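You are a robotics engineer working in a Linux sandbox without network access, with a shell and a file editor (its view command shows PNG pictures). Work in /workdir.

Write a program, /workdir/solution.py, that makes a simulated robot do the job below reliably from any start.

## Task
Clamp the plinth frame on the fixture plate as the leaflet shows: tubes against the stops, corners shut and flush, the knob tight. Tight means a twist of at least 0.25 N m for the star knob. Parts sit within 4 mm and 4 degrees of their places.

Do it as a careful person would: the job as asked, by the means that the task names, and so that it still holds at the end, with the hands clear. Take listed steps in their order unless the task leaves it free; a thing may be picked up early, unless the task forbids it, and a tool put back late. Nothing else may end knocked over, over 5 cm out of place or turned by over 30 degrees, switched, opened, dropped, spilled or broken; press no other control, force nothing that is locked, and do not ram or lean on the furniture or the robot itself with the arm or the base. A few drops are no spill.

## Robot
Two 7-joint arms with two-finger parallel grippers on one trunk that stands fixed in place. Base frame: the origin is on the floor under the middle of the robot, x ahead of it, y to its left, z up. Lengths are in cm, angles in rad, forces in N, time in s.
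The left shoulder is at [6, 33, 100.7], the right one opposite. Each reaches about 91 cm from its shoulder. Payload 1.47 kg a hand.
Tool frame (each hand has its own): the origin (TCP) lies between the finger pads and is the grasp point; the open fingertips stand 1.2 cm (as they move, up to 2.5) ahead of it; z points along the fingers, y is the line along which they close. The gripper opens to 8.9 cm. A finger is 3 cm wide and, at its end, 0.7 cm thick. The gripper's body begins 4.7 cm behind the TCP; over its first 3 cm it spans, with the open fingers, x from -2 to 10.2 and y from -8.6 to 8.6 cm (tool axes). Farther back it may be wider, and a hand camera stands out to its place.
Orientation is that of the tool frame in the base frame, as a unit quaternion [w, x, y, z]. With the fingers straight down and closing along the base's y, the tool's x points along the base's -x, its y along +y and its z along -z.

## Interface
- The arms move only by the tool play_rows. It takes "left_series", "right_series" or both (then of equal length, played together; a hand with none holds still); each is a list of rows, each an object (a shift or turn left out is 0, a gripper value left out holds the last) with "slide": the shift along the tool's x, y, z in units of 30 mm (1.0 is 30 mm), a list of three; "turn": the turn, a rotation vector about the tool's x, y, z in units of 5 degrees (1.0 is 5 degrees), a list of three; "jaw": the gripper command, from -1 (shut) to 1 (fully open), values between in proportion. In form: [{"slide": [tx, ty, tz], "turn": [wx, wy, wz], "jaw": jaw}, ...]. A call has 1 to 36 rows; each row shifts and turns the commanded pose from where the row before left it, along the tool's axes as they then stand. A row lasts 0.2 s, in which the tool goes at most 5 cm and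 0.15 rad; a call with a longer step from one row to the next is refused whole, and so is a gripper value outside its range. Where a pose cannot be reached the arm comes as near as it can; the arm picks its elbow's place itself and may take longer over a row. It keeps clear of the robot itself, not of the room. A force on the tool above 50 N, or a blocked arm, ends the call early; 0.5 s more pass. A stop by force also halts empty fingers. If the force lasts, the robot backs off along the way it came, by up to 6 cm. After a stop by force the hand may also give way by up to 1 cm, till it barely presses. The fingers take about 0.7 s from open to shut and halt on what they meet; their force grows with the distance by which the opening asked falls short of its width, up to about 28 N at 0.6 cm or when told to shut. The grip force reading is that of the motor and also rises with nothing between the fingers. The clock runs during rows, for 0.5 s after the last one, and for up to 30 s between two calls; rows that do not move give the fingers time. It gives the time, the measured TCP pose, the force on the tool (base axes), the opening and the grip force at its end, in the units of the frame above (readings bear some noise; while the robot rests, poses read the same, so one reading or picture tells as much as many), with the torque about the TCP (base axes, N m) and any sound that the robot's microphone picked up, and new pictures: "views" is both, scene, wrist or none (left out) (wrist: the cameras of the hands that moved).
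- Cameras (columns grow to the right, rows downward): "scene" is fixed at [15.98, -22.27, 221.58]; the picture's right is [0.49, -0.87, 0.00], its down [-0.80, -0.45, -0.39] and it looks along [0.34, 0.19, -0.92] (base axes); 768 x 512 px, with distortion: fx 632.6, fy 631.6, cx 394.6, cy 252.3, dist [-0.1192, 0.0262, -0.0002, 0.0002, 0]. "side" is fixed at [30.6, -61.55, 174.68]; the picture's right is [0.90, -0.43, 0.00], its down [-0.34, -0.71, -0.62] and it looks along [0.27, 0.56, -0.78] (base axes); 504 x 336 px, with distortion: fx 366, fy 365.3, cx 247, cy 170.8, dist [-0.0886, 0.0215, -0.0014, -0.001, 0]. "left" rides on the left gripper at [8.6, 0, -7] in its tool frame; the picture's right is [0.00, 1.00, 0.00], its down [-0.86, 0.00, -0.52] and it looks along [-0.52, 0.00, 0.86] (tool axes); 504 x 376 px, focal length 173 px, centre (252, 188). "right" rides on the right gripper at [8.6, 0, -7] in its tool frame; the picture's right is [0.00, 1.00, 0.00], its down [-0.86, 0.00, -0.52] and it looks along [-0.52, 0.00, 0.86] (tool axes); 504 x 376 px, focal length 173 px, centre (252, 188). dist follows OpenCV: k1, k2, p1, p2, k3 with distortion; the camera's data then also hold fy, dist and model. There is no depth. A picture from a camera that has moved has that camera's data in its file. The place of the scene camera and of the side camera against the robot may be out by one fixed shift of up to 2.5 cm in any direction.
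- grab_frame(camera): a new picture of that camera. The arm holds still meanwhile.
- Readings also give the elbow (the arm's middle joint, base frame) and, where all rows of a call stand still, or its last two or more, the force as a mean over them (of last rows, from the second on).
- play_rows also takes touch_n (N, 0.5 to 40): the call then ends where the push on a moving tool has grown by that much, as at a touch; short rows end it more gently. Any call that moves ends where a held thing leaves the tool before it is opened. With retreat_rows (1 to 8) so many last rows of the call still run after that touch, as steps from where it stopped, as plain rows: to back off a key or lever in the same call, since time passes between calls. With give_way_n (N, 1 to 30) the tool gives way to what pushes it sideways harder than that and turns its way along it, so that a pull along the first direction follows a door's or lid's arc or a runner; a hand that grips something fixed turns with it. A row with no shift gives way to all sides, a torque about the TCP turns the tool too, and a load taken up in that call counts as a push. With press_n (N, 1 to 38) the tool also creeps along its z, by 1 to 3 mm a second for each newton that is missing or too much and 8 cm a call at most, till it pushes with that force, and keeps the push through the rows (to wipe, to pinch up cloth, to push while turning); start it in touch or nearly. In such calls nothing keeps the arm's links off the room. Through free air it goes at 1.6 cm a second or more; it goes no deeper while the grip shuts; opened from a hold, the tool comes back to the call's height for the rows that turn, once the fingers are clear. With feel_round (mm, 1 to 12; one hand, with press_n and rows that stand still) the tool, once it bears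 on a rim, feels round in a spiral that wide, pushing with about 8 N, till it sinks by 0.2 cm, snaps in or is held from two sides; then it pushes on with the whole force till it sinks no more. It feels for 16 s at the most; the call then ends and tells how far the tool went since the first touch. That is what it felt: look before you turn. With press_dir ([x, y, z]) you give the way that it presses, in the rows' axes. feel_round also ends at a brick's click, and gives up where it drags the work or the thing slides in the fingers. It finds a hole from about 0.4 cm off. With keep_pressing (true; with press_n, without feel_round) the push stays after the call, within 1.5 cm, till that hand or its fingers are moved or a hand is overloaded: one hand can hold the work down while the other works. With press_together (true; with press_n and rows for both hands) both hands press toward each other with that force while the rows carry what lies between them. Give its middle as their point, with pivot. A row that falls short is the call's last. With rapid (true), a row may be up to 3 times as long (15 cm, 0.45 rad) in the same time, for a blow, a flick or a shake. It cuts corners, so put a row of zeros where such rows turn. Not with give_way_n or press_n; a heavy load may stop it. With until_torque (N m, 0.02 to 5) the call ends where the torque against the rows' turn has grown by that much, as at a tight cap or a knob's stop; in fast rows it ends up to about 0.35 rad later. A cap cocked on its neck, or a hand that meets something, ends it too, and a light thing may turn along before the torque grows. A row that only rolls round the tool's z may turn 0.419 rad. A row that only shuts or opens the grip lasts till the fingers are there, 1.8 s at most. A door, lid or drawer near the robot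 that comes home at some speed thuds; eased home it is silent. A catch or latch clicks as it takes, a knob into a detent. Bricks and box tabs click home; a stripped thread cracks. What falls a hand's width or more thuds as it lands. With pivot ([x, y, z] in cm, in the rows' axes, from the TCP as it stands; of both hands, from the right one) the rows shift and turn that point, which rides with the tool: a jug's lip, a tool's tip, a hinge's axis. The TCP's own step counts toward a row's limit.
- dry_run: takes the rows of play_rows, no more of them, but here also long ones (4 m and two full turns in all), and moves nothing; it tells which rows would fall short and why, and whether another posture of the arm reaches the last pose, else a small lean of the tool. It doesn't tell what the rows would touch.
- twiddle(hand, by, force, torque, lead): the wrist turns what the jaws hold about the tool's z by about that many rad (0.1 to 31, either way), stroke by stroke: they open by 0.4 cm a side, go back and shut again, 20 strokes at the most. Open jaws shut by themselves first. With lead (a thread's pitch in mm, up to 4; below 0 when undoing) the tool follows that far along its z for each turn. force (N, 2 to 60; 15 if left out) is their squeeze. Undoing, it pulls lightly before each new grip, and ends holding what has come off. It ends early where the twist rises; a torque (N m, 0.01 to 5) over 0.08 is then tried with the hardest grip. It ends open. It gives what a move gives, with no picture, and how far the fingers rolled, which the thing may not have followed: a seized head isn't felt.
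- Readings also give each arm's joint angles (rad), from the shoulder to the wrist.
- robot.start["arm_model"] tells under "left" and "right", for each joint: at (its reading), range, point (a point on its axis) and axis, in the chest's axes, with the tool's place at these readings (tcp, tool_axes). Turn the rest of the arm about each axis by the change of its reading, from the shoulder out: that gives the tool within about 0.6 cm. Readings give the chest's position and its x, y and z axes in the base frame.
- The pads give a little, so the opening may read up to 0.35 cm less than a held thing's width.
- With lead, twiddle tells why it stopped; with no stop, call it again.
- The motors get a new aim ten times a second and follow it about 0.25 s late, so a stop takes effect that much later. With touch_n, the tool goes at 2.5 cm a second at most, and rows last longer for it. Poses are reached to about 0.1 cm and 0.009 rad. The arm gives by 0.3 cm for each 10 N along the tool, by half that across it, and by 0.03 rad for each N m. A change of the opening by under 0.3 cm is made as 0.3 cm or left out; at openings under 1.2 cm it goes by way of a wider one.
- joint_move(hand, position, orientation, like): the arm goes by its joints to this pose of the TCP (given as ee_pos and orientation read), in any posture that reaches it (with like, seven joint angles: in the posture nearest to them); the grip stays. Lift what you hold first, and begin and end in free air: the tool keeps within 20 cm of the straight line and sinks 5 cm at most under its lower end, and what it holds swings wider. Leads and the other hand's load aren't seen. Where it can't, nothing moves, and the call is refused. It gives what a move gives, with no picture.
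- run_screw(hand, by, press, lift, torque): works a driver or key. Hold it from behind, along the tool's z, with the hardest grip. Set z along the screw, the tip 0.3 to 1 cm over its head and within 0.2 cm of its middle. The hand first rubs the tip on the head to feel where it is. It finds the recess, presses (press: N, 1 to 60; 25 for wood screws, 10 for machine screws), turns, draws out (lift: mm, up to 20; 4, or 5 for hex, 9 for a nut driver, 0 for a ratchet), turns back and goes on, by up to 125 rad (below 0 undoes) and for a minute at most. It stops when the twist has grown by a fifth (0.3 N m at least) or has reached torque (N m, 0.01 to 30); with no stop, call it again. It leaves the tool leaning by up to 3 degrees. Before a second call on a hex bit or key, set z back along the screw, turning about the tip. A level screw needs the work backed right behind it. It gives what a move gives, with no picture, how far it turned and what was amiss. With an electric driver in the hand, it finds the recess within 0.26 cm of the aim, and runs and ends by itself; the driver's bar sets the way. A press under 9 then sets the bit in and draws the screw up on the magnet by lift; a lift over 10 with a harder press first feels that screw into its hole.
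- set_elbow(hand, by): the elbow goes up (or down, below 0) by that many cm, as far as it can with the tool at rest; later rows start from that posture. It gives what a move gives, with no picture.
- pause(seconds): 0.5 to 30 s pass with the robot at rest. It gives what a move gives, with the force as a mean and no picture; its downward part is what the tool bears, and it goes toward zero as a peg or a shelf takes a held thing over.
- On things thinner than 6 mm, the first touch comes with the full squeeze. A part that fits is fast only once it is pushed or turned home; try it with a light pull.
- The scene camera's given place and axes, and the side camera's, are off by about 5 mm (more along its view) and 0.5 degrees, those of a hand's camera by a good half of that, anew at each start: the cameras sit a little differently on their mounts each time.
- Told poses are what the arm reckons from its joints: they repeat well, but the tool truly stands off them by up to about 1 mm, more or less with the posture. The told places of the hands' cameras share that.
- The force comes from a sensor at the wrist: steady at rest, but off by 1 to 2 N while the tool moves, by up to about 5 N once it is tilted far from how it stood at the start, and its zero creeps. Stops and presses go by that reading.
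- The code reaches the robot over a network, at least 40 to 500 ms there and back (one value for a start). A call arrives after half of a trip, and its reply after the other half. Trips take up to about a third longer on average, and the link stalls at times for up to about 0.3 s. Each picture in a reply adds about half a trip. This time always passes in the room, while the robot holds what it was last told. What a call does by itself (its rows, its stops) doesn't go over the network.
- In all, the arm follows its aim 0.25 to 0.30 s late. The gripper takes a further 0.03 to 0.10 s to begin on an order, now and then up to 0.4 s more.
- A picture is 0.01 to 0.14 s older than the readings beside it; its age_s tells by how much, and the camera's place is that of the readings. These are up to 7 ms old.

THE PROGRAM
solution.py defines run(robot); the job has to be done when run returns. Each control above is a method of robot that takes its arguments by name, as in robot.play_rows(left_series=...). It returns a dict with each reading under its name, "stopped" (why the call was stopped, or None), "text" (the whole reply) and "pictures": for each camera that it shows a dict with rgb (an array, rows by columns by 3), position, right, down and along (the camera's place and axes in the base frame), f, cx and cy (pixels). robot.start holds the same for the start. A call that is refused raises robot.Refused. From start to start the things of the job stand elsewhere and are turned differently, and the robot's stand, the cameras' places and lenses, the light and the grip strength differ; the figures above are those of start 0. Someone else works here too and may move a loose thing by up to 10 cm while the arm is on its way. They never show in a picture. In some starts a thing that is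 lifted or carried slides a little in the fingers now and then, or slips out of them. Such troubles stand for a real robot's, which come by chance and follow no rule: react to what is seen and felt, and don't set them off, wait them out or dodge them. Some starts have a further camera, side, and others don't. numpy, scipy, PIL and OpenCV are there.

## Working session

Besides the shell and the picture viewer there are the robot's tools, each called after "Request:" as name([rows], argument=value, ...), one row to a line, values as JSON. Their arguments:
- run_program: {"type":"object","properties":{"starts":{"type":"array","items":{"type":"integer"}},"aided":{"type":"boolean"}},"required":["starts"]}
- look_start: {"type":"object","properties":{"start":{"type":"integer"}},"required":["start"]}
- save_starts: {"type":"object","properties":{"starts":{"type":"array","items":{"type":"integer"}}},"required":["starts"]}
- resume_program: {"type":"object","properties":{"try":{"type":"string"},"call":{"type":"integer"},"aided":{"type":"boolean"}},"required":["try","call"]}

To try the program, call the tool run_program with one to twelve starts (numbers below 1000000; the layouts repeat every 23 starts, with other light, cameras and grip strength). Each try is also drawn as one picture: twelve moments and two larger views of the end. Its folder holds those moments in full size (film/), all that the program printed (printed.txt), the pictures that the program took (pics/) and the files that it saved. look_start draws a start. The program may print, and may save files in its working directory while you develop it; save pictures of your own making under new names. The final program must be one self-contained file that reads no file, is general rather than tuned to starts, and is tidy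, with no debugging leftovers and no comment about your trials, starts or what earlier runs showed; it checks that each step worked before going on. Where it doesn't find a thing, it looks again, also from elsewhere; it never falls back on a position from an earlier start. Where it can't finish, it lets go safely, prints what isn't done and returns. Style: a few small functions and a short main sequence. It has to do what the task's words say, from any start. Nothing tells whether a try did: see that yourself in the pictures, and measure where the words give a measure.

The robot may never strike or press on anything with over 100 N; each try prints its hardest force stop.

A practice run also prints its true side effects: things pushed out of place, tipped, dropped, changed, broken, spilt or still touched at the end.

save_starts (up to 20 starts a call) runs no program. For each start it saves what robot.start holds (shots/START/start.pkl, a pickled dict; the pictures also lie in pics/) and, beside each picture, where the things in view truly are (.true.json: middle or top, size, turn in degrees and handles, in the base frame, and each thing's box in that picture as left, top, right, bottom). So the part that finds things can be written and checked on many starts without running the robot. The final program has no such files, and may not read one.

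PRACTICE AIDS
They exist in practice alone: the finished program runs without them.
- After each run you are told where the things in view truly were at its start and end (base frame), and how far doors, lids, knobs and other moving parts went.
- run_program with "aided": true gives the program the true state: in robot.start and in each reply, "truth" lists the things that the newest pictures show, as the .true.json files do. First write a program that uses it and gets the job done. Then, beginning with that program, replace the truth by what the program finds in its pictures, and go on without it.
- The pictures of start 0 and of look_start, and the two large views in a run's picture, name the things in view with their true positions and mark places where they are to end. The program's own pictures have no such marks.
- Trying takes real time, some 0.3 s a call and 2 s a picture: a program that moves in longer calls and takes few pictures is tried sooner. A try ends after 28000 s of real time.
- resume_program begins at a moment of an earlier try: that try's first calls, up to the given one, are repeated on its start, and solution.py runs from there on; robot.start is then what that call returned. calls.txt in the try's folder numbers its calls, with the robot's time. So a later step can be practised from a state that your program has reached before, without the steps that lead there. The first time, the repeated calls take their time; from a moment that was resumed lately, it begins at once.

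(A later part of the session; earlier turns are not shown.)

```bash
cd /workdir && mkdir -p v && cat > ls_truth.py <<'E'
import json,glob,pickle,sys
for s in range(23):
    d=pickle.load(open(f'shots/{s}/start.pkl','rb'))
    T={}
    for f in glob.glob(f'shots/{s}/pics/*.true.json'):
        for t in json.load(open(f))['things']:
            T[(t['name'],tuple(t['centre']))]=t
    print('==',s,list(d['pictures']),d['left_ee_pos'],d['right_ee_pos'],d['left_orientation'],d['right_orientation'],d['pictures']['scene']['position'],d['chest position'])
    for k in sorted(T):
        t=T[k]
        if t['name'] in('locating stop','long tube','short tube','clamp bar','star knob'):
            print('   ',t['name'],t['centre'],t['size'],t['yaw'],t['tilt'],t['foot_top_z'])
    print('   others:',[(k[0],k[1]) for k in sorted(T) if k[0] not in('locating stop','long tube','short tube','clamp bar','star knob')])
E
python3 ls_truth.py
```

```text
== 0 ['scene', 'right', 'left', 'side'] [44.0, 22.52, 101.7] [34.83, -60.78, 105.5] [0.0, 0.0, 1.0, 0.0] [0.0, 0.0, 1.0, -0.001] [ 15.98 -22.27 221.58] [0.0, 0.01, 100.69]
    clamp bar [63.1, -34.0, 74.6] [2.5, 12.8, 1.2] 88.0 0 [74.0, 75.2]
    locating stop [61.4, -11.2, 76.5] [2.5, 2.5, 5.0] 46.0 0 [74.0, 79.0]
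    locating stop [65.9, -27.9, 76.9] [2.5, 2.5, 5.0] -95.0 0 [74.4, 79.4]
    locating stop [72.0, -22.8, 76.9] [2.5, 2.5, 5.0] -95.0 0 [74.4, 79.4]
    locating stop [84.1, -29.3, 76.5] [2.5, 2.5, 5.0] 5.0 0 [74.0, 79.0]
    long tube [56.8, 27.3, 75.0] [22.4, 2.0, 2.0] 5.0 0 [74.0, 76.0]
    long tube [59.7, 35.3, 75.0] [22.4, 2.0, 2.0] -5.0 0 [74.0, 76.0]
    short tube [57.0, 40.8, 75.0] [8.3, 2.0, 2.0] -171.0 0 [74.0, 76.0]
    short tube [83.6, 33.7, 75.0] [8.3, 2.0, 2.0] -162.0 0 [74.0, 76.0]
    star knob [54.1, -14.8, 75.3] [4.2, 3.8, 2.7] 35.0 0 [74.0, 76.7]
   others: [('angle stop', (68.5, 46.0, 76.5)), ('ball handle', (61.5, 47.0, 76.5)), ('bending lever', (60.7, 53.5, 76.2)), ('push cap', (55.5, 47.5, 74.8)), ('short stop rack', (71.0, 46.0, 75.0)), ('tall stop', (73.5, 46.0, 77.3))]
== 1 ['scene', 'right', 'left', 'side'] [41.31, 20.81, 103.76] [44.33, -67.55, 99.19] [0.0, 0.0, 1.0, 0.0] [0.0, 0.0, 1.0, 0.0] [ 23.97 -29.86 185.51] [0.01, 0.0, 100.69]
    clamp bar [43.8, -11.5, 74.6] [2.5, 12.8, 1.2] 3.0 0 [74.0, 75.2]
    locating stop [61.5, -14.7, 76.5] [2.5, 2.5, 5.0] -34.0 0 [74.0, 79.0]
    locating stop [69.1, -26.6, 76.9] [2.5, 2.5, 5.0] -90.0 0 [74.4, 79.4]
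    locating stop [69.1, -21.0, 76.9] [2.5, 2.5, 5.0] -90.0 0 [74.4, 79.4]
    locating stop [80.9, -26.6, 76.5] [2.5, 2.5, 5.0] 33.0 0 [74.0, 79.0]
    long tube [60.9, 25.8, 75.0] [22.4, 2.0, 2.0] -6.0 0 [74.0, 76.0]
    long tube [64.9, 33.2, 75.0] [22.4, 2.0, 2.0] -2.0 0 [74.0, 76.0]
    short tube [54.5, 37.8, 75.0] [8.3, 2.0, 2.0] 8.0 0 [74.0, 76.0]
    short tube [82.1, 33.8, 75.0] [8.3, 2.0, 2.0] -127.0 0 [74.0, 76.0]
    star knob [51.9, -11.1, 75.3] [4.2, 3.8, 2.7] 61.0 0 [74.0, 76.7]
   others: [('ball handle', (61.5, 47.0, 76.5)), ('push cap', (55.5, 47.5, 74.8))]
== 2 ['scene', 'right', 'left', 'side'] [41.75, 20.08, 103.79] [46.38, -65.22, 102.46] [0.0, 0.0, 1.0, 0.0] [0.0, 0.001, 1.0, -0.001] [ 22.06  -4.87 187.35] [0.0, -0.0, 100.69]
    clamp bar [45.4, 0.6, 74.6] [2.5, 12.8, 1.2] 111.0 0 [74.0, 75.2]
    locating stop [59.4, -30.7, 76.5] [2.5, 2.5, 5.0] -86.0 0 [74.0, 79.0]
    locating stop [68.1, -12.8, 76.5] [2.5, 2.5, 5.0] 5.0 0 [74.0, 79.0]
    locating stop [81.7, -23.5, 75.3] [2.5, 2.5, 5.0] -87.0 90 [73.5, 77.0]
    locating stop [85.8, -27.2, 76.5] [2.5, 2.5, 5.0] 143.0 0 [74.0, 79.0]
    long tube [60.8, 27.3, 75.0] [22.4, 2.0, 2.0] 174.0 0 [74.0, 76.0]
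    long tube [65.0, 32.0, 75.0] [22.4, 2.0, 2.0] 0.0 0 [74.0, 76.0]
    short tube [42.6, 37.0, 75.0] [8.3, 2.0, 2.0] 154.0 0 [74.0, 76.0]
    short tube [73.5, 38.3, 75.0] [8.3, 2.0, 2.0] -22.0 0 [74.0, 76.0]
    star knob [60.7, -22.7, 75.3] [4.2, 3.8, 2.7] -99.0 0 [74.0, 76.7]
   others: [('ball handle', (61.5, 47.0, 76.5)), ('push cap', (55.5, 47.5, 74.8))]
== 3 ['scene', 'right', 'left', 'side'] [43.94, 14.53, 104.12] [41.47, -20.46, 109.09] [0.0, 0.0, 1.0, 0.0] [0.0, 0.0, 1.0, 0.0] [ 34.1   26.57 177.02] [-0.01, -0.0, 100.69]
    clamp bar [48.8, -19.6, 74.6] [2.5, 12.8, 1.2] -163.0 0 [74.0, 75.2]
    locating stop [69.2, -26.3, 76.9] [2.5, 2.5, 5.0] -90.0 0 [74.4, 79.4]
    locating stop [69.2, -20.7, 76.9] [2.5, 2.5, 5.0] -90.0 0 [74.4, 79.4]
    locating stop [73.0, -12.6, 76.5] [2.5, 2.5, 5.0] 92.0 0 [74.0, 79.0]
    locating stop [80.2, -21.8, 76.5] [2.5, 2.5, 5.0] -83.0 0 [74.0, 79.0]
    long tube [49.8, 26.1, 75.0] [22.4, 2.0, 2.0] -176.0 0 [74.0, 76.0]
    long tube [66.4, 31.2, 75.0] [22.4, 2.0, 2.0] 0.0 0 [74.0, 76.0]
    short tube [54.7, 40.5, 75.0] [8.3, 2.0, 2.0] -58.0 0 [74.0, 76.0]
    short tube [78.4, 39.5, 75.0] [8.3, 2.0, 2.0] 175.0 0 [74.0, 76.0]
    star knob [56.9, -19.2, 75.3] [4.2, 3.8, 2.7] -127.0 0 [74.0, 76.7]
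   others: []
== 4 ['scene', 'right', 'left', 'side'] [33.06, 62.49, 102.12] [46.41, -65.1, 104.61] [0.0, 0.0, 1.0, -0.001] [0.0, 0.0, 1.0, 0.0] [  5.2  -13.05 229.68] [-0.02, 0.0, 100.68]
    clamp bar [53.1, -16.8, 74.6] [2.5, 12.8, 1.2] 151.0 0 [74.0, 75.2]
    locating stop [69.2, -21.3, 76.9] [2.5, 2.5, 5.0] -90.0 0 [74.4, 79.4]
    locating stop [69.2, -15.7, 76.9] [2.5, 2.5, 5.0] -90.0 0 [74.4, 79.4]
    locating stop [73.6, -29.2, 75.2] [2.5, 2.5, 5.0] -1.0 90 [73.6, 76.9]
    locating stop [85.2, -21.7, 76.5] [2.5, 2.5, 5.0] -52.0 0 [74.0, 79.0]
    long tube [56.0, 28.8, 75.0] [22.4, 2.0, 2.0] 171.0 0 [74.0, 76.0]
    long tube [66.6, 37.7, 75.0] [22.4, 2.0, 2.0] -3.0 0 [74.0, 76.0]
    short tube [65.1, 44.7, 75.0] [8.3, 2.0, 2.0] 10.0 0 [74.0, 76.0]
    short tube [84.4, 45.0, 75.0] [8.3, 2.0, 2.0] -82.0 0 [74.0, 76.0]
    star knob [61.5, -12.8, 75.3] [4.2, 3.8, 2.7] 72.0 0 [74.0, 76.7]
   others: [('angle stop', (68.5, 51.0, 76.5)), ('ball handle', (61.5, 52.0, 76.5)), ('bending lever', (60.7, 58.5, 76.2)), ('push cap', (55.5, 52.5, 74.8))]
== 5 ['scene', 'right', 'left', 'side'] [46.33, 22.52, 101.57] [34.84, -60.76, 104.09] [0.0, 0.0, 1.0, 0.0] [0.0, 0.0, 1.0, 0.0] [ 59.93  21.59 190.65] [-0.01, -0.0, 100.71]
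    clamp bar [55.1, -25.9, 74.6] [2.5, 12.8, 1.2] 25.0 0 [74.0, 75.2]
    locating stop [69.1, -11.4, 76.5] [2.5, 2.5, 5.0] -22.0 0 [74.0, 79.0]
    locating stop [69.2, -26.3, 76.9] [2.5, 2.5, 5.0] -90.0 0 [74.4, 79.4]
    locating stop [69.2, -20.7, 76.9] [2.5, 2.5, 5.0] -90.0 0 [74.4, 79.4]
    locating stop [82.8, -32.2, 76.5] [2.5, 2.5, 5.0] 129.0 0 [74.0, 79.0]
    long tube [62.8, 24.0, 75.0] [22.4, 2.0, 2.0] 6.0 0 [74.0, 76.0]
    long tube [64.4, 31.1, 75.0] [22.4, 2.0, 2.0] 4.0 0 [74.0, 76.0]
    short tube [48.5, 38.6, 75.0] [8.3, 2.0, 2.0] -16.0 0 [74.0, 76.0]
    short tube [90.6, 36.5, 75.0] [8.3, 2.0, 2.0] 38.0 0 [74.0, 76.0]
    star knob [45.4, -13.8, 75.3] [4.2, 3.8, 2.7] 20.0 0 [74.0, 76.7]
   others: [('angle stop', (68.5, 46.0, 76.5)), ('ball handle', (61.5, 47.0, 76.5)), ('bending lever', (60.7, 53.5, 76.2)), ('push cap', (55.5, 47.5, 74.8)), ('short stop rack', (71.0, 46.0, 75.0)), ('tall stop', (73.5, 46.0, 77.3))]
== 6 ['scene', 'right', 'left', 'side'] [41.87, 19.72, 104.59] [41.87, -19.72, 105.96] [0.0, -0.001, 1.0, 0.0] [0.0, 0.001, 1.0, 0.0] [ 71.97  -1.72 179.68] [0.01, -0.0, 100.71]
    clamp bar [41.2, -19.6, 74.6] [2.5, 12.8, 1.2] 62.0 0 [74.0, 75.2]
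    locating stop [69.2, -26.3, 76.9] [2.5, 2.5, 5.0] -90.0 0 [74.4, 79.4]
    locating stop [69.7, -12.3, 76.5] [2.5, 2.5, 5.0] 158.0 0 [74.0, 79.0]
    locating stop [81.3, -29.9, 76.5] [2.5, 2.5, 5.0] 4.0 0 [74.0, 79.0]
    locating stop [86.8, -21.5, 76.5] [2.5, 2.5, 5.0] -78.0 0 [74.0, 79.0]
    long tube [62.3, 26.2, 75.0] [22.4, 2.0, 2.0] 5.0 0 [74.0, 76.0]
    long tube [63.9, 31.4, 75.0] [22.4, 2.0, 2.0] 3.0 0 [74.0, 76.0]
    short tube [59.9, 39.2, 75.0] [8.3, 2.0, 2.0] 70.0 0 [74.0, 76.0]
    short tube [89.3, 35.8, 75.0] [8.3, 2.0, 2.0] -34.0 0 [74.0, 76.0]
    star knob [59.1, -10.7, 75.3] [4.2, 3.8, 2.7] -160.0 0 [74.0, 76.7]
   others: [('ball handle', (61.5, 47.0, 76.5)), ('push cap', (55.5, 47.5, 74.8)), ('square stop rack', (72.0, -23.5, 75.2))]
== 7 ['scene', 'right', 'left', 'side'] [43.02, 17.1, 107.7] [42.91, -17.36, 102.2] [0.0, 0.0, 1.0, 0.0] [0.0, 0.0, 1.0, 0.0] [ 67.54  -6.66 181.01] [0.02, 0.01, 100.7]
    clamp bar [44.6, -13.2, 74.6] [2.5, 12.8, 1.2] 42.0 0 [74.0, 75.2]
    locating stop [66.0, -12.9, 76.9] [2.5, 2.5, 5.0] -77.0 0 [74.4, 79.4]
    locating stop [67.9, -25.6, 76.5] [2.5, 2.5, 5.0] -105.0 0 [74.0, 79.0]
    locating stop [71.5, -11.6, 76.9] [2.5, 2.5, 5.0] -77.0 0 [74.4, 79.4]
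    locating stop [91.0, -23.2, 76.5] [2.5, 2.5, 5.0] 80.0 0 [74.0, 79.0]
    long tube [57.6, 25.7, 75.0] [22.4, 2.0, 2.0] -7.0 0 [74.0, 76.0]
    long tube [67.2, 32.0, 75.0] [22.4, 2.0, 2.0] 1.0 0 [74.0, 76.0]
    short tube [48.5, 39.2, 75.0] [8.3, 2.0, 2.0] 164.0 0 [74.0, 76.0]
    short tube [81.7, 38.5, 75.0] [8.3, 2.0, 2.0] -142.0 0 [74.0, 76.0]
    star knob [55.1, -20.4, 75.3] [4.2, 3.8, 2.7] 126.0 0 [74.0, 76.7]
   others: [('square stop rack', (69.4, -15.0, 75.2))]
== 8 ['scene', 'right', 'left', 'side'] [41.96, 19.52, 103.84] [43.95, -67.95, 99.13] [0.0, 0.0, 1.0, 0.0] [-0.001, 0.001, 1.0, 0.001] [ 27.81  -9.8  193.71] [-0.01, -0.01, 100.7]
    clamp bar [59.6, -13.4, 74.6] [2.5, 12.8, 1.2] 134.0 0 [74.0, 75.2]
    locating stop [69.2, -20.7, 76.9] [2.5, 2.5, 5.0] -90.0 0 [74.4, 79.4]
    locating stop [70.3, -14.7, 76.5] [2.5, 2.5, 5.0] -166.0 0 [74.0, 79.0]
    locating stop [77.8, -31.6, 76.5] [2.5, 2.5, 5.0] -1.0 0 [74.0, 79.0]
    locating stop [81.8, -26.8, 76.5] [2.5, 2.5, 5.0] 65.0 0 [74.0, 79.0]
    long tube [53.6, 24.3, 75.0] [22.4, 2.0, 2.0] -171.0 0 [74.0, 76.0]
    long tube [58.2, 31.9, 75.0] [22.4, 2.0, 2.0] 6.0 0 [74.0, 76.0]
    short tube [60.5, 40.5, 75.0] [8.3, 2.0, 2.0] -2.0 0 [74.0, 76.0]
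    short tube [84.7, 37.7, 75.0] [8.3, 2.0, 2.0] 125.0 0 [74.0, 76.0]
    star knob [45.3, -18.1, 75.3] [4.2, 3.8, 2.7] 3.0 0 [74.0, 76.7]
   others: [('ball handle', (61.5, 47.0, 76.5)), ('push cap', (55.5, 47.5, 74.8))]
== 9 ['scene', 'right', 'left', 'side'] [41.59, 20.38, 108.61] [41.73, -19.99, 108.03] [0.0, 0.0, 1.0, 0.0] [0.001, 0.0, 1.0, 0.0] [ 46.21 -20.   208.74] [-0.01, 0.01, 100.7]
    clamp bar [53.1, -12.7, 74.6] [2.5, 12.8, 1.2] 74.0 0 [74.0, 75.2]
    locating stop [67.4, -22.7, 76.9] [2.5, 2.5, 5.0] -76.0 0 [74.4, 79.4]
    locating stop [68.8, -28.1, 76.9] [2.5, 2.5, 5.0] -76.0 0 [74.4, 79.4]
    locating stop [73.3, -11.9, 76.5] [2.5, 2.5, 5.0] -13.0 0 [74.0, 79.0]
    locating stop [90.4, -19.3, 76.5] [2.5, 2.5, 5.0] 177.0 0 [74.0, 79.0]
    long tube [59.2, 31.1, 75.0] [22.4, 2.0, 2.0] -2.0 0 [74.0, 76.0]
    long tube [62.2, 24.3, 75.0] [22.4, 2.0, 2.0] 5.0 0 [74.0, 76.0]
    short tube [57.5, 38.2, 75.0] [8.3, 2.0, 2.0] 91.0 0 [74.0, 76.0]
    short tube [92.9, 32.6, 75.0] [8.3, 2.0, 2.0] -35.0 0 [74.0, 76.0]
    star knob [53.8, -24.7, 75.3] [4.2, 3.8, 2.7] 18.0 0 [74.0, 76.7]
   others: [('square stop rack', (70.8, -24.7, 75.2))]
== 10 ['scene', 'right', 'left', 'side'] [41.77, 19.91, 102.38] [45.64, -66.03, 101.27] [0.001, 0.0, 1.0, 0.0] [0.0, 0.0, 1.0, 0.0] [ 16.99   0.5  189.16] [-0.01, 0.01, 100.7]
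    clamp bar [58.2, -13.4, 74.6] [2.5, 12.8, 1.2] -64.0 0 [74.0, 75.2]
    locating stop [62.7, -26.2, 76.5] [2.5, 2.5, 5.0] -106.0 0 [74.0, 79.0]
    locating stop [72.4, -11.4, 76.5] [2.5, 2.5, 5.0] 7.0 0 [74.0, 79.0]
    locating stop [76.7, -34.2, 75.2] [2.5, 2.5, 5.0] 180.0 90 [73.6, 76.9]
    locating stop [83.9, -19.1, 76.5] [2.5, 2.5, 5.0] 21.0 0 [74.0, 79.0]
    long tube [47.5, 25.2, 75.0] [22.4, 2.0, 2.0] -177.0 0 [74.0, 76.0]
    long tube [65.9, 32.4, 75.0] [22.4, 2.0, 2.0] 5.0 0 [74.0, 76.0]
    short tube [44.7, 40.1, 75.0] [8.3, 2.0, 2.0] 9.0 0 [74.0, 76.0]
    short tube [76.9, 40.6, 75.0] [8.3, 2.0, 2.0] -4.0 0 [74.0, 76.0]
    star knob [45.7, -13.0, 75.3] [4.2, 3.8, 2.7] -169.0 0 [74.0, 76.7]
   others: [('ball handle', (61.5, 47.0, 76.5)), ('push cap', (55.5, 47.5, 74.8))]
== 11 ['scene', 'right', 'left', 'side'] [43.62, 15.54, 106.31] [34.66, -18.11, 111.37] [0.001, 0.0, 1.0, 0.0] [0.0, 0.0, 1.0, 0.0] [ 29.47   1.17 184.77] [0.01, -0.01, 100.7]
    clamp bar [54.6, -12.3, 74.6] [2.5, 12.8, 1.2] -112.0 0 [74.0, 75.2]
    locating stop [67.5, -30.1, 76.5] [2.5, 2.5, 5.0] 45.0 0 [74.0, 79.0]
    locating stop [74.5, -8.7, 75.2] [2.5, 2.5, 5.0] -26.0 90 [73.6, 76.9]
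    locating stop [84.1, -28.5, 76.5] [2.5, 2.5, 5.0] -143.0 0 [74.0, 79.0]
    locating stop [85.3, -20.2, 76.5] [2.5, 2.5, 5.0] -135.0 0 [74.0, 79.0]
    long tube [41.2, 18.7, 75.0] [22.4, 2.0, 2.0] -138.0 0 [74.0, 76.0]
    long tube [65.2, 27.8, 75.0] [22.4, 2.0, 2.0] -22.0 0 [74.0, 76.0]
    short tube [54.7, 40.4, 75.0] [8.3, 2.0, 2.0] 12.0 0 [74.0, 76.0]
    short tube [73.0, 35.7, 75.0] [8.3, 2.0, 2.0] 2.0 0 [74.0, 76.0]
    star knob [53.5, -23.7, 75.3] [4.2, 3.8, 2.7] -8.0 0 [74.0, 76.7]
   others: []
== 12 ['scene', 'right', 'left', 'side'] [36.07, 15.22, 111.32] [44.89, -66.94, 101.59] [0.0, 0.0, 1.0, 0.0] [0.0, 0.0, 1.0, 0.0] [ 28.9  -25.44 190.69] [0.0, 0.01, 100.7]
    clamp bar [44.8, -7.3, 74.6] [2.5, 12.8, 1.2] 174.0 0 [74.0, 75.2]
    locating stop [67.6, -12.9, 76.9] [2.5, 2.5, 5.0] -93.0 0 [74.4, 79.4]
    locating stop [68.6, -33.9, 76.5] [2.5, 2.5, 5.0] 6.0 0 [74.0, 79.0]
    locating stop [71.9, -24.6, 76.5] [2.5, 2.5, 5.0] -128.0 0 [74.0, 79.0]
    locating stop [73.2, -13.2, 76.9] [2.5, 2.5, 5.0] -93.0 0 [74.4, 79.4]
    long tube [54.1, 26.7, 75.0] [22.4, 2.0, 2.0] -173.0 0 [74.0, 76.0]
    long tube [65.0, 32.0, 75.0] [22.4, 2.0, 2.0] 0.0 0 [74.0, 76.0]
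    short tube [46.0, 35.4, 75.0] [8.3, 2.0, 2.0] -99.0 0 [74.0, 76.0]
    short tube [82.4, 33.6, 75.0] [8.3, 2.0, 2.0] -109.0 0 [74.0, 76.0]
    star knob [60.4, -27.1, 75.3] [4.2, 3.8, 2.7] -177.0 0 [74.0, 76.7]
   others: []
== 13 ['scene', 'right', 'left', 'side'] [42.23, 18.88, 102.55] [43.96, -67.94, 99.25] [0.0, 0.0, 1.0, 0.0] [0.0, 0.0, 1.0, 0.0] [ 25.83 -28.71 187.74] [0.01, 0.0, 100.69]
    clamp bar [45.5, -22.6, 74.6] [2.5, 12.8, 1.2] -146.0 0 [74.0, 75.2]
    locating stop [69.2, -18.8, 76.5] [2.5, 2.5, 5.0] 89.0 0 [74.0, 79.0]
    locating stop [74.6, -22.1, 76.9] [2.5, 2.5, 5.0] -88.0 0 [74.4, 79.4]
    locating stop [77.4, -34.4, 75.3] [2.5, 2.5, 5.0] 177.0 90 [73.6, 77.0]
    locating stop [88.0, -20.7, 75.3] [2.5, 2.5, 5.0] 91.0 90 [73.5, 77.0]
    long tube [57.0, 32.6, 75.0] [22.4, 2.0, 2.0] 2.0 0 [74.0, 76.0]
    long tube [60.2, 26.9, 75.0] [22.4, 2.0, 2.0] 7.0 0 [74.0, 76.0]
    short tube [51.5, 40.0, 75.0] [8.3, 2.0, 2.0] 164.0 0 [74.0, 76.0]
    short tube [77.8, 33.2, 75.0] [8.3, 2.0, 2.0] -125.0 0 [74.0, 76.0]
    star knob [61.6, -25.7, 75.3] [4.2, 3.8, 2.7] -64.0 0 [74.0, 76.7]
   others: [('ball handle', (61.5, 47.0, 76.5)), ('push cap', (55.5, 47.5, 74.8))]
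== 14 ['scene', 'right', 'left', 'side'] [42.79, 17.62, 104.84] [40.83, -21.81, 103.95] [0.0, 0.0, 1.0, 0.001] [0.001, 0.0, 1.0, 0.0] [ 33.63  25.33 178.33] [-0.02, 0.0, 100.72]
    clamp bar [84.7, -25.5, 74.6] [2.5, 12.8, 1.2] -172.0 0 [74.0, 75.2]
    locating stop [66.5, -31.7, 76.5] [2.5, 2.5, 5.0] 135.0 0 [74.0, 79.0]
    locating stop [72.6, -13.4, 76.5] [2.5, 2.5, 5.0] -24.0 0 [74.0, 79.0]
    locating stop [74.8, -20.7, 76.9] [2.5, 2.5, 5.0] -90.0 0 [74.4, 79.4]
    locating stop [81.1, -27.3, 75.2] [2.5, 2.5, 5.0] 102.0 90 [73.8, 76.7]
    long tube [56.4, 24.5, 75.0] [22.4, 2.0, 2.0] -171.0 0 [74.0, 76.0]
    long tube [71.5, 30.8, 75.0] [22.4, 2.0, 2.0] -2.0 0 [74.0, 76.0]
    short tube [44.2, 36.5, 75.0] [8.3, 2.0, 2.0] 50.0 0 [74.0, 76.0]
    short tube [68.0, 35.9, 75.0] [8.3, 2.0, 2.0] 12.0 0 [74.0, 76.0]
    star knob [60.4, -21.1, 75.3] [4.2, 3.8, 2.7] -162.0 0 [74.0, 76.7]
   others: [('ball handle', (61.5, 47.0, 76.5)), ('push cap', (55.5, 47.5, 74.8)), ('square stop rack', (72.0, -23.5, 75.2))]
== 15 ['scene', 'right', 'left', 'side'] [41.12, 21.24, 105.11] [34.91, -60.69, 104.47] [0.0, 0.0, 1.0, 0.0] [0.0, -0.001, 1.0, 0.0] [ 31.67  -9.92 189.51] [0.0, -0.02, 100.7]
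    clamp bar [63.1, -28.1, 74.6] [2.5, 12.8, 1.2] -8.0 0 [74.0, 75.2]
    locating stop [60.8, -14.8, 76.5] [2.5, 2.5, 5.0] 179.0 0 [74.0, 79.0]
    locating stop [68.6, -32.9, 76.5] [2.5, 2.5, 5.0] 100.0 0 [74.0, 79.0]
    locating stop [80.4, -33.9, 76.5] [2.5, 2.5, 5.0] 132.0 0 [74.0, 79.0]
    locating stop [80.4, -23.8, 76.5] [2.5, 2.5, 5.0] -31.0 0 [74.0, 79.0]
    long tube [62.0, 25.6, 75.0] [22.4, 2.0, 2.0] -4.0 0 [74.0, 76.0]
    long tube [66.6, 31.8, 75.0] [22.4, 2.0, 2.0] 1.0 0 [74.0, 76.0]
    short tube [54.8, 37.6, 75.0] [8.3, 2.0, 2.0] 32.0 0 [74.0, 76.0]
    short tube [68.7, 38.9, 75.0] [8.3, 2.0, 2.0] 19.0 0 [74.0, 76.0]
    star knob [54.8, -23.9, 75.3] [4.2, 3.8, 2.7] -82.0 0 [74.0, 76.7]
   others: [('ball handle', (61.5, 47.0, 76.5)), ('push cap', (55.5, 47.5, 74.8))]
== 16 ['scene', 'right', 'left', 'side'] [35.0, 60.62, 111.61] [44.06, -67.89, 99.19] [-0.001, 0.001, 1.0, 0.002] [0.0, 0.001, 1.0, 0.0] [ 50.93   0.24 206.39] [0.01, 0.01, 100.71]
    clamp bar [63.0, -11.6, 74.6] [2.5, 12.8, 1.2] 90.0 0 [74.0, 75.2]
    locating stop [69.0, -21.0, 76.9] [2.5, 2.5, 5.0] -97.0 0 [74.4, 79.4]
    locating stop [70.1, -32.9, 76.5] [2.5, 2.5, 5.0] 29.0 0 [74.0, 79.0]
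    locating stop [73.0, -12.2, 76.5] [2.5, 2.5, 5.0] -23.0 0 [74.0, 79.0]
    locating stop [73.8, -27.3, 76.9] [2.5, 2.5, 5.0] -97.0 0 [74.4, 79.4]
    long tube [58.1, 23.5, 75.0] [22.4, 2.0, 2.0] -9.0 0 [74.0, 76.0]
    long tube [73.1, 33.2, 75.0] [22.4, 2.0, 2.0] 0.0 0 [74.0, 76.0]
    short tube [55.6, 40.8, 75.0] [8.3, 2.0, 2.0] 65.0 0 [74.0, 76.0]
    short tube [68.0, 39.5, 75.0] [8.3, 2.0, 2.0] 3.0 0 [74.0, 76.0]
    star knob [54.7, -23.6, 75.3] [4.2, 3.8, 2.7] 71.0 0 [74.0, 76.7]
   others: [('push cap', (55.5, 47.5, 74.8))]
== 17 ['scene', 'right', 'left', 'side'] [33.36, 62.21, 101.53] [44.44, -12.9, 103.58] [-0.001, 0.001, 1.0, 0.001] [0.0, 0.0, 1.0, 0.0] [ 77.24  -2.51 188.39] [0.01, -0.01, 100.7]
    clamp bar [46.7, -0.3, 74.6] [2.5, 12.8, 1.2] -64.0 0 [74.0, 75.2]
    locating stop [61.2, -30.3, 76.5] [2.5, 2.5, 5.0] 111.0 0 [74.0, 79.0]
    locating stop [67.0, -17.9, 76.9] [2.5, 2.5, 5.0] -88.0 0 [74.4, 79.4]
    locating stop [67.2, -23.5, 76.9] [2.5, 2.5, 5.0] -88.0 0 [74.4, 79.4]
    locating stop [82.6, -21.6, 76.5] [2.5, 2.5, 5.0] -32.0 0 [74.0, 79.0]
    long tube [55.9, 31.0, 75.0] [22.4, 2.0, 2.0] 15.0 0 [74.0, 76.0]
    long tube [62.1, 22.1, 75.0] [22.4, 2.0, 2.0] 3.0 0 [74.0, 76.0]
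    short tube [58.1, 41.3, 75.0] [8.3, 2.0, 2.0] -2.0 0 [74.0, 76.0]
    short tube [86.4, 40.4, 75.0] [8.3, 2.0, 2.0] -62.0 0 [74.0, 76.0]
    star knob [45.2, -8.6, 75.3] [4.2, 3.8, 2.7] -28.0 0 [74.0, 76.7]
   others: [('ball handle', (61.5, 47.0, 76.5)), ('bending lever', (60.7, 53.5, 76.2)), ('push cap', (55.5, 47.5, 74.8)), ('spacer ring', (55.0, 85.5, 74.4)), ('square stop rack', (69.9, -20.6, 75.2))]
== 18 ['scene', 'right', 'left', 'side'] [42.96, 17.19, 105.4] [41.55, -20.45, 107.94] [0.0, 0.0, 1.0, 0.0] [0.001, 0.0, 1.0, 0.0] [ 72.4   21.42 180.87] [-0.01, 0.0, 100.69]
    clamp bar [45.0, -19.1, 74.6] [2.5, 12.8, 1.2] 159.0 0 [74.0, 75.2]
    locating stop [64.7, -18.0, 76.5] [2.5, 2.5, 5.0] -85.0 0 [74.0, 79.0]
    locating stop [67.7, -30.7, 76.9] [2.5, 2.5, 5.0] -102.0 0 [74.4, 79.4]
    locating stop [84.5, -16.8, 76.5] [2.5, 2.5, 5.0] 64.0 0 [74.0, 79.0]
    locating stop [87.2, -25.8, 76.5] [2.5, 2.5, 5.0] -29.0 0 [74.0, 79.0]
    long tube [57.6, 26.4, 75.0] [22.4, 2.0, 2.0] -9.0 0 [74.0, 76.0]
    long tube [65.6, 32.0, 75.0] [22.4, 2.0, 2.0] 0.0 0 [74.0, 76.0]
    short tube [47.3, 41.6, 75.0] [8.3, 2.0, 2.0] -99.0 0 [74.0, 76.0]
    short tube [80.0, 36.6, 75.0] [8.3, 2.0, 2.0] 176.0 0 [74.0, 76.0]
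    star knob [65.7, -11.6, 75.3] [4.2, 3.8, 2.7] -155.0 0 [74.0, 76.7]
   others: [('push cap', (55.5, 47.5, 74.8)), ('square stop rack', (71.0, -28.6, 75.2))]
== 19 ['scene', 'right', 'left', 'side'] [37.08, 12.5, 110.9] [41.04, -21.39, 107.1] [0.0, 0.001, 1.0, 0.0] [0.001, 0.0, 1.0, 0.0] [ 23.49  39.24 205.51] [0.0, 0.0, 100.7]
    clamp bar [55.8, -14.2, 74.6] [2.5, 12.8, 1.2] -79.0 0 [74.0, 75.2]
    locating stop [58.2, -25.5, 76.9] [2.5, 2.5, 5.0] -92.0 0 [74.4, 79.4]
    locating stop [63.5, -31.3, 76.9] [2.5, 2.5, 5.0] -92.0 0 [74.4, 79.4]
    locating stop [74.4, -9.1, 76.5] [2.5, 2.5, 5.0] 170.0 0 [74.0, 79.0]
    locating stop [78.2, -26.8, 76.5] [2.5, 2.5, 5.0] 58.0 0 [74.0, 79.0]
    long tube [54.5, 32.7, 75.0] [22.4, 2.0, 2.0] 6.0 0 [74.0, 76.0]
    long tube [57.9, 27.2, 75.0] [22.4, 2.0, 2.0] -177.0 0 [74.0, 76.0]
    short tube [61.0, 39.6, 75.0] [8.3, 2.0, 2.0] -178.0 0 [74.0, 76.0]
    short tube [76.7, 39.4, 75.0] [8.3, 2.0, 2.0] 16.0 0 [74.0, 76.0]
    star knob [40.9, -18.4, 75.3] [4.2, 3.8, 2.7] -124.0 0 [74.0, 76.7]
   others: [('square stop rack', (60.9, -28.4, 75.2))]
== 20 ['scene', 'right', 'left', 'side'] [43.02, 17.03, 102.12] [44.66, -67.21, 102.89] [0.001, 0.001, 1.0, 0.001] [0.001, 0.0, 1.0, 0.0] [ 60.31 -22.14 194.21] [0.01, -0.01, 100.69]
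    clamp bar [51.3, -11.7, 74.6] [2.5, 12.8, 1.2] 78.0 0 [74.0, 75.2]
    locating stop [63.8, -18.3, 76.9] [2.5, 2.5, 5.0] -79.0 0 [74.4, 79.4]
    locating stop [70.1, -11.3, 76.5] [2.5, 2.5, 5.0] 50.0 0 [74.0, 79.0]
    locating stop [73.4, -31.5, 76.5] [2.5, 2.5, 5.0] -26.0 0 [74.0, 79.0]
    locating stop [79.8, -19.5, 76.5] [2.5, 2.5, 5.0] 15.0 0 [74.0, 79.0]
    long tube [53.4, 25.6, 75.0] [22.4, 2.0, 2.0] -179.0 0 [74.0, 76.0]
    long tube [63.0, 31.3, 75.0] [22.4, 2.0, 2.0] -4.0 0 [74.0, 76.0]
    short tube [50.6, 40.5, 75.0] [8.3, 2.0, 2.0] 31.0 0 [74.0, 76.0]
    short tube [75.8, 39.1, 75.0] [8.3, 2.0, 2.0] -170.0 0 [74.0, 76.0]
    star knob [54.9, -24.4, 75.3] [4.2, 3.8, 2.7] -136.0 0 [74.0, 76.7]
   others: [('ball handle', (61.5, 47.0, 76.5)), ('push cap', (55.5, 47.5, 74.8))]
== 21 ['scene', 'right', 'left', 'side'] [35.99, 15.4, 112.16] [37.08, -12.66, 109.85] [0.0, 0.001, 1.0, 0.0] [0.001, 0.0, 1.0, 0.001] [ 31.25  18.34 173.29] [0.02, 0.02, 100.71]
    clamp bar [40.1, -6.6, 74.6] [2.5, 12.8, 1.2] 5.0 0 [74.0, 75.2]
    locating stop [60.7, -31.1, 76.9] [2.5, 2.5, 5.0] -85.0 0 [74.4, 79.4]
    locating stop [64.0, -10.7, 76.5] [2.5, 2.5, 5.0] -58.0 0 [74.0, 79.0]
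    locating stop [68.3, -15.4, 76.5] [2.5, 2.5, 5.0] -85.0 0 [74.0, 79.0]
    locating stop [81.3, -24.9, 76.5] [2.5, 2.5, 5.0] -63.0 0 [74.0, 79.0]
    long tube [55.9, 26.6, 75.0] [22.4, 2.0, 2.0] -3.0 0 [74.0, 76.0]
    long tube [75.0, 33.0, 75.0] [22.4, 2.0, 2.0] 3.0 0 [74.0, 76.0]
    short tube [51.1, 35.1, 75.0] [8.3, 2.0, 2.0] 0.0 0 [74.0, 76.0]
    short tube [69.0, 38.4, 75.0] [8.3, 2.0, 2.0] 3.0 0 [74.0, 76.0]
    star knob [57.1, -10.7, 75.3] [4.2, 3.8, 2.7] -146.0 0 [74.0, 76.7]
   others: []
== 22 ['scene', 'right', 'left', 'side'] [34.82, 18.11, 110.96] [41.53, -20.46, 102.94] [0.001, -0.002, 1.0, -0.001] [0.0, 0.001, 1.0, -0.001] [ 34.43  -7.79 180.41] [-0.0, -0.01, 100.7]
    clamp bar [62.8, -11.8, 74.6] [2.5, 12.8, 1.2] -86.0 0 [74.0, 75.2]
    locating stop [64.5, -32.4, 76.5] [2.5, 2.5, 5.0] 23.0 0 [74.0, 79.0]
    locating stop [66.6, -19.9, 76.9] [2.5, 2.5, 5.0] -97.0 0 [74.4, 79.4]
    locating stop [77.7, -16.9, 76.5] [2.5, 2.5, 5.0] 82.0 0 [74.0, 79.0]
    locating stop [89.0, -20.0, 76.5] [2.5, 2.5, 5.0] 17.0 0 [74.0, 79.0]
    long tube [54.7, 26.4, 75.0] [22.4, 2.0, 2.0] -4.0 0 [74.0, 76.0]
    long tube [64.8, 31.5, 75.0] [22.4, 2.0, 2.0] 1.0 0 [74.0, 76.0]
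    short tube [69.9, 38.9, 75.0] [8.3, 2.0, 2.0] -20.0 0 [74.0, 76.0]
    short tube [91.6, 35.6, 75.0] [8.3, 2.0, 2.0] 76.0 0 [74.0, 76.0]
    star knob [42.3, -18.3, 75.3] [4.2, 3.8, 2.7] -75.0 0 [74.0, 76.7]
   others: [('square stop rack', (69.0, -23.1, 75.2))]
```

```bash
cd /workdir && python3 -c "
import pickle,cv2,numpy as np
ims=[pickle.load(open(f'shots/{s}/start.pkl','rb'))['pictures']['scene']['rgb'] for s in range(23)]
ims.append(ims[0]*0)
for k in range(4):
    m=np.vstack([np.hstack(ims[k*6+r*2:k*6+r*2+2]) for r in range(3)])
    cv2.imwrite(f'v/scenes{k}.png',m[...,::-1])
im=ims[0][80:290,330:540]
cv2.imwrite('v/leaf0.png',cv2.resize(im,None,fx=5,fy=5,interpolation=cv2.INTER_CUBIC)[...,::-1])
"
```

```text
(no output)
```

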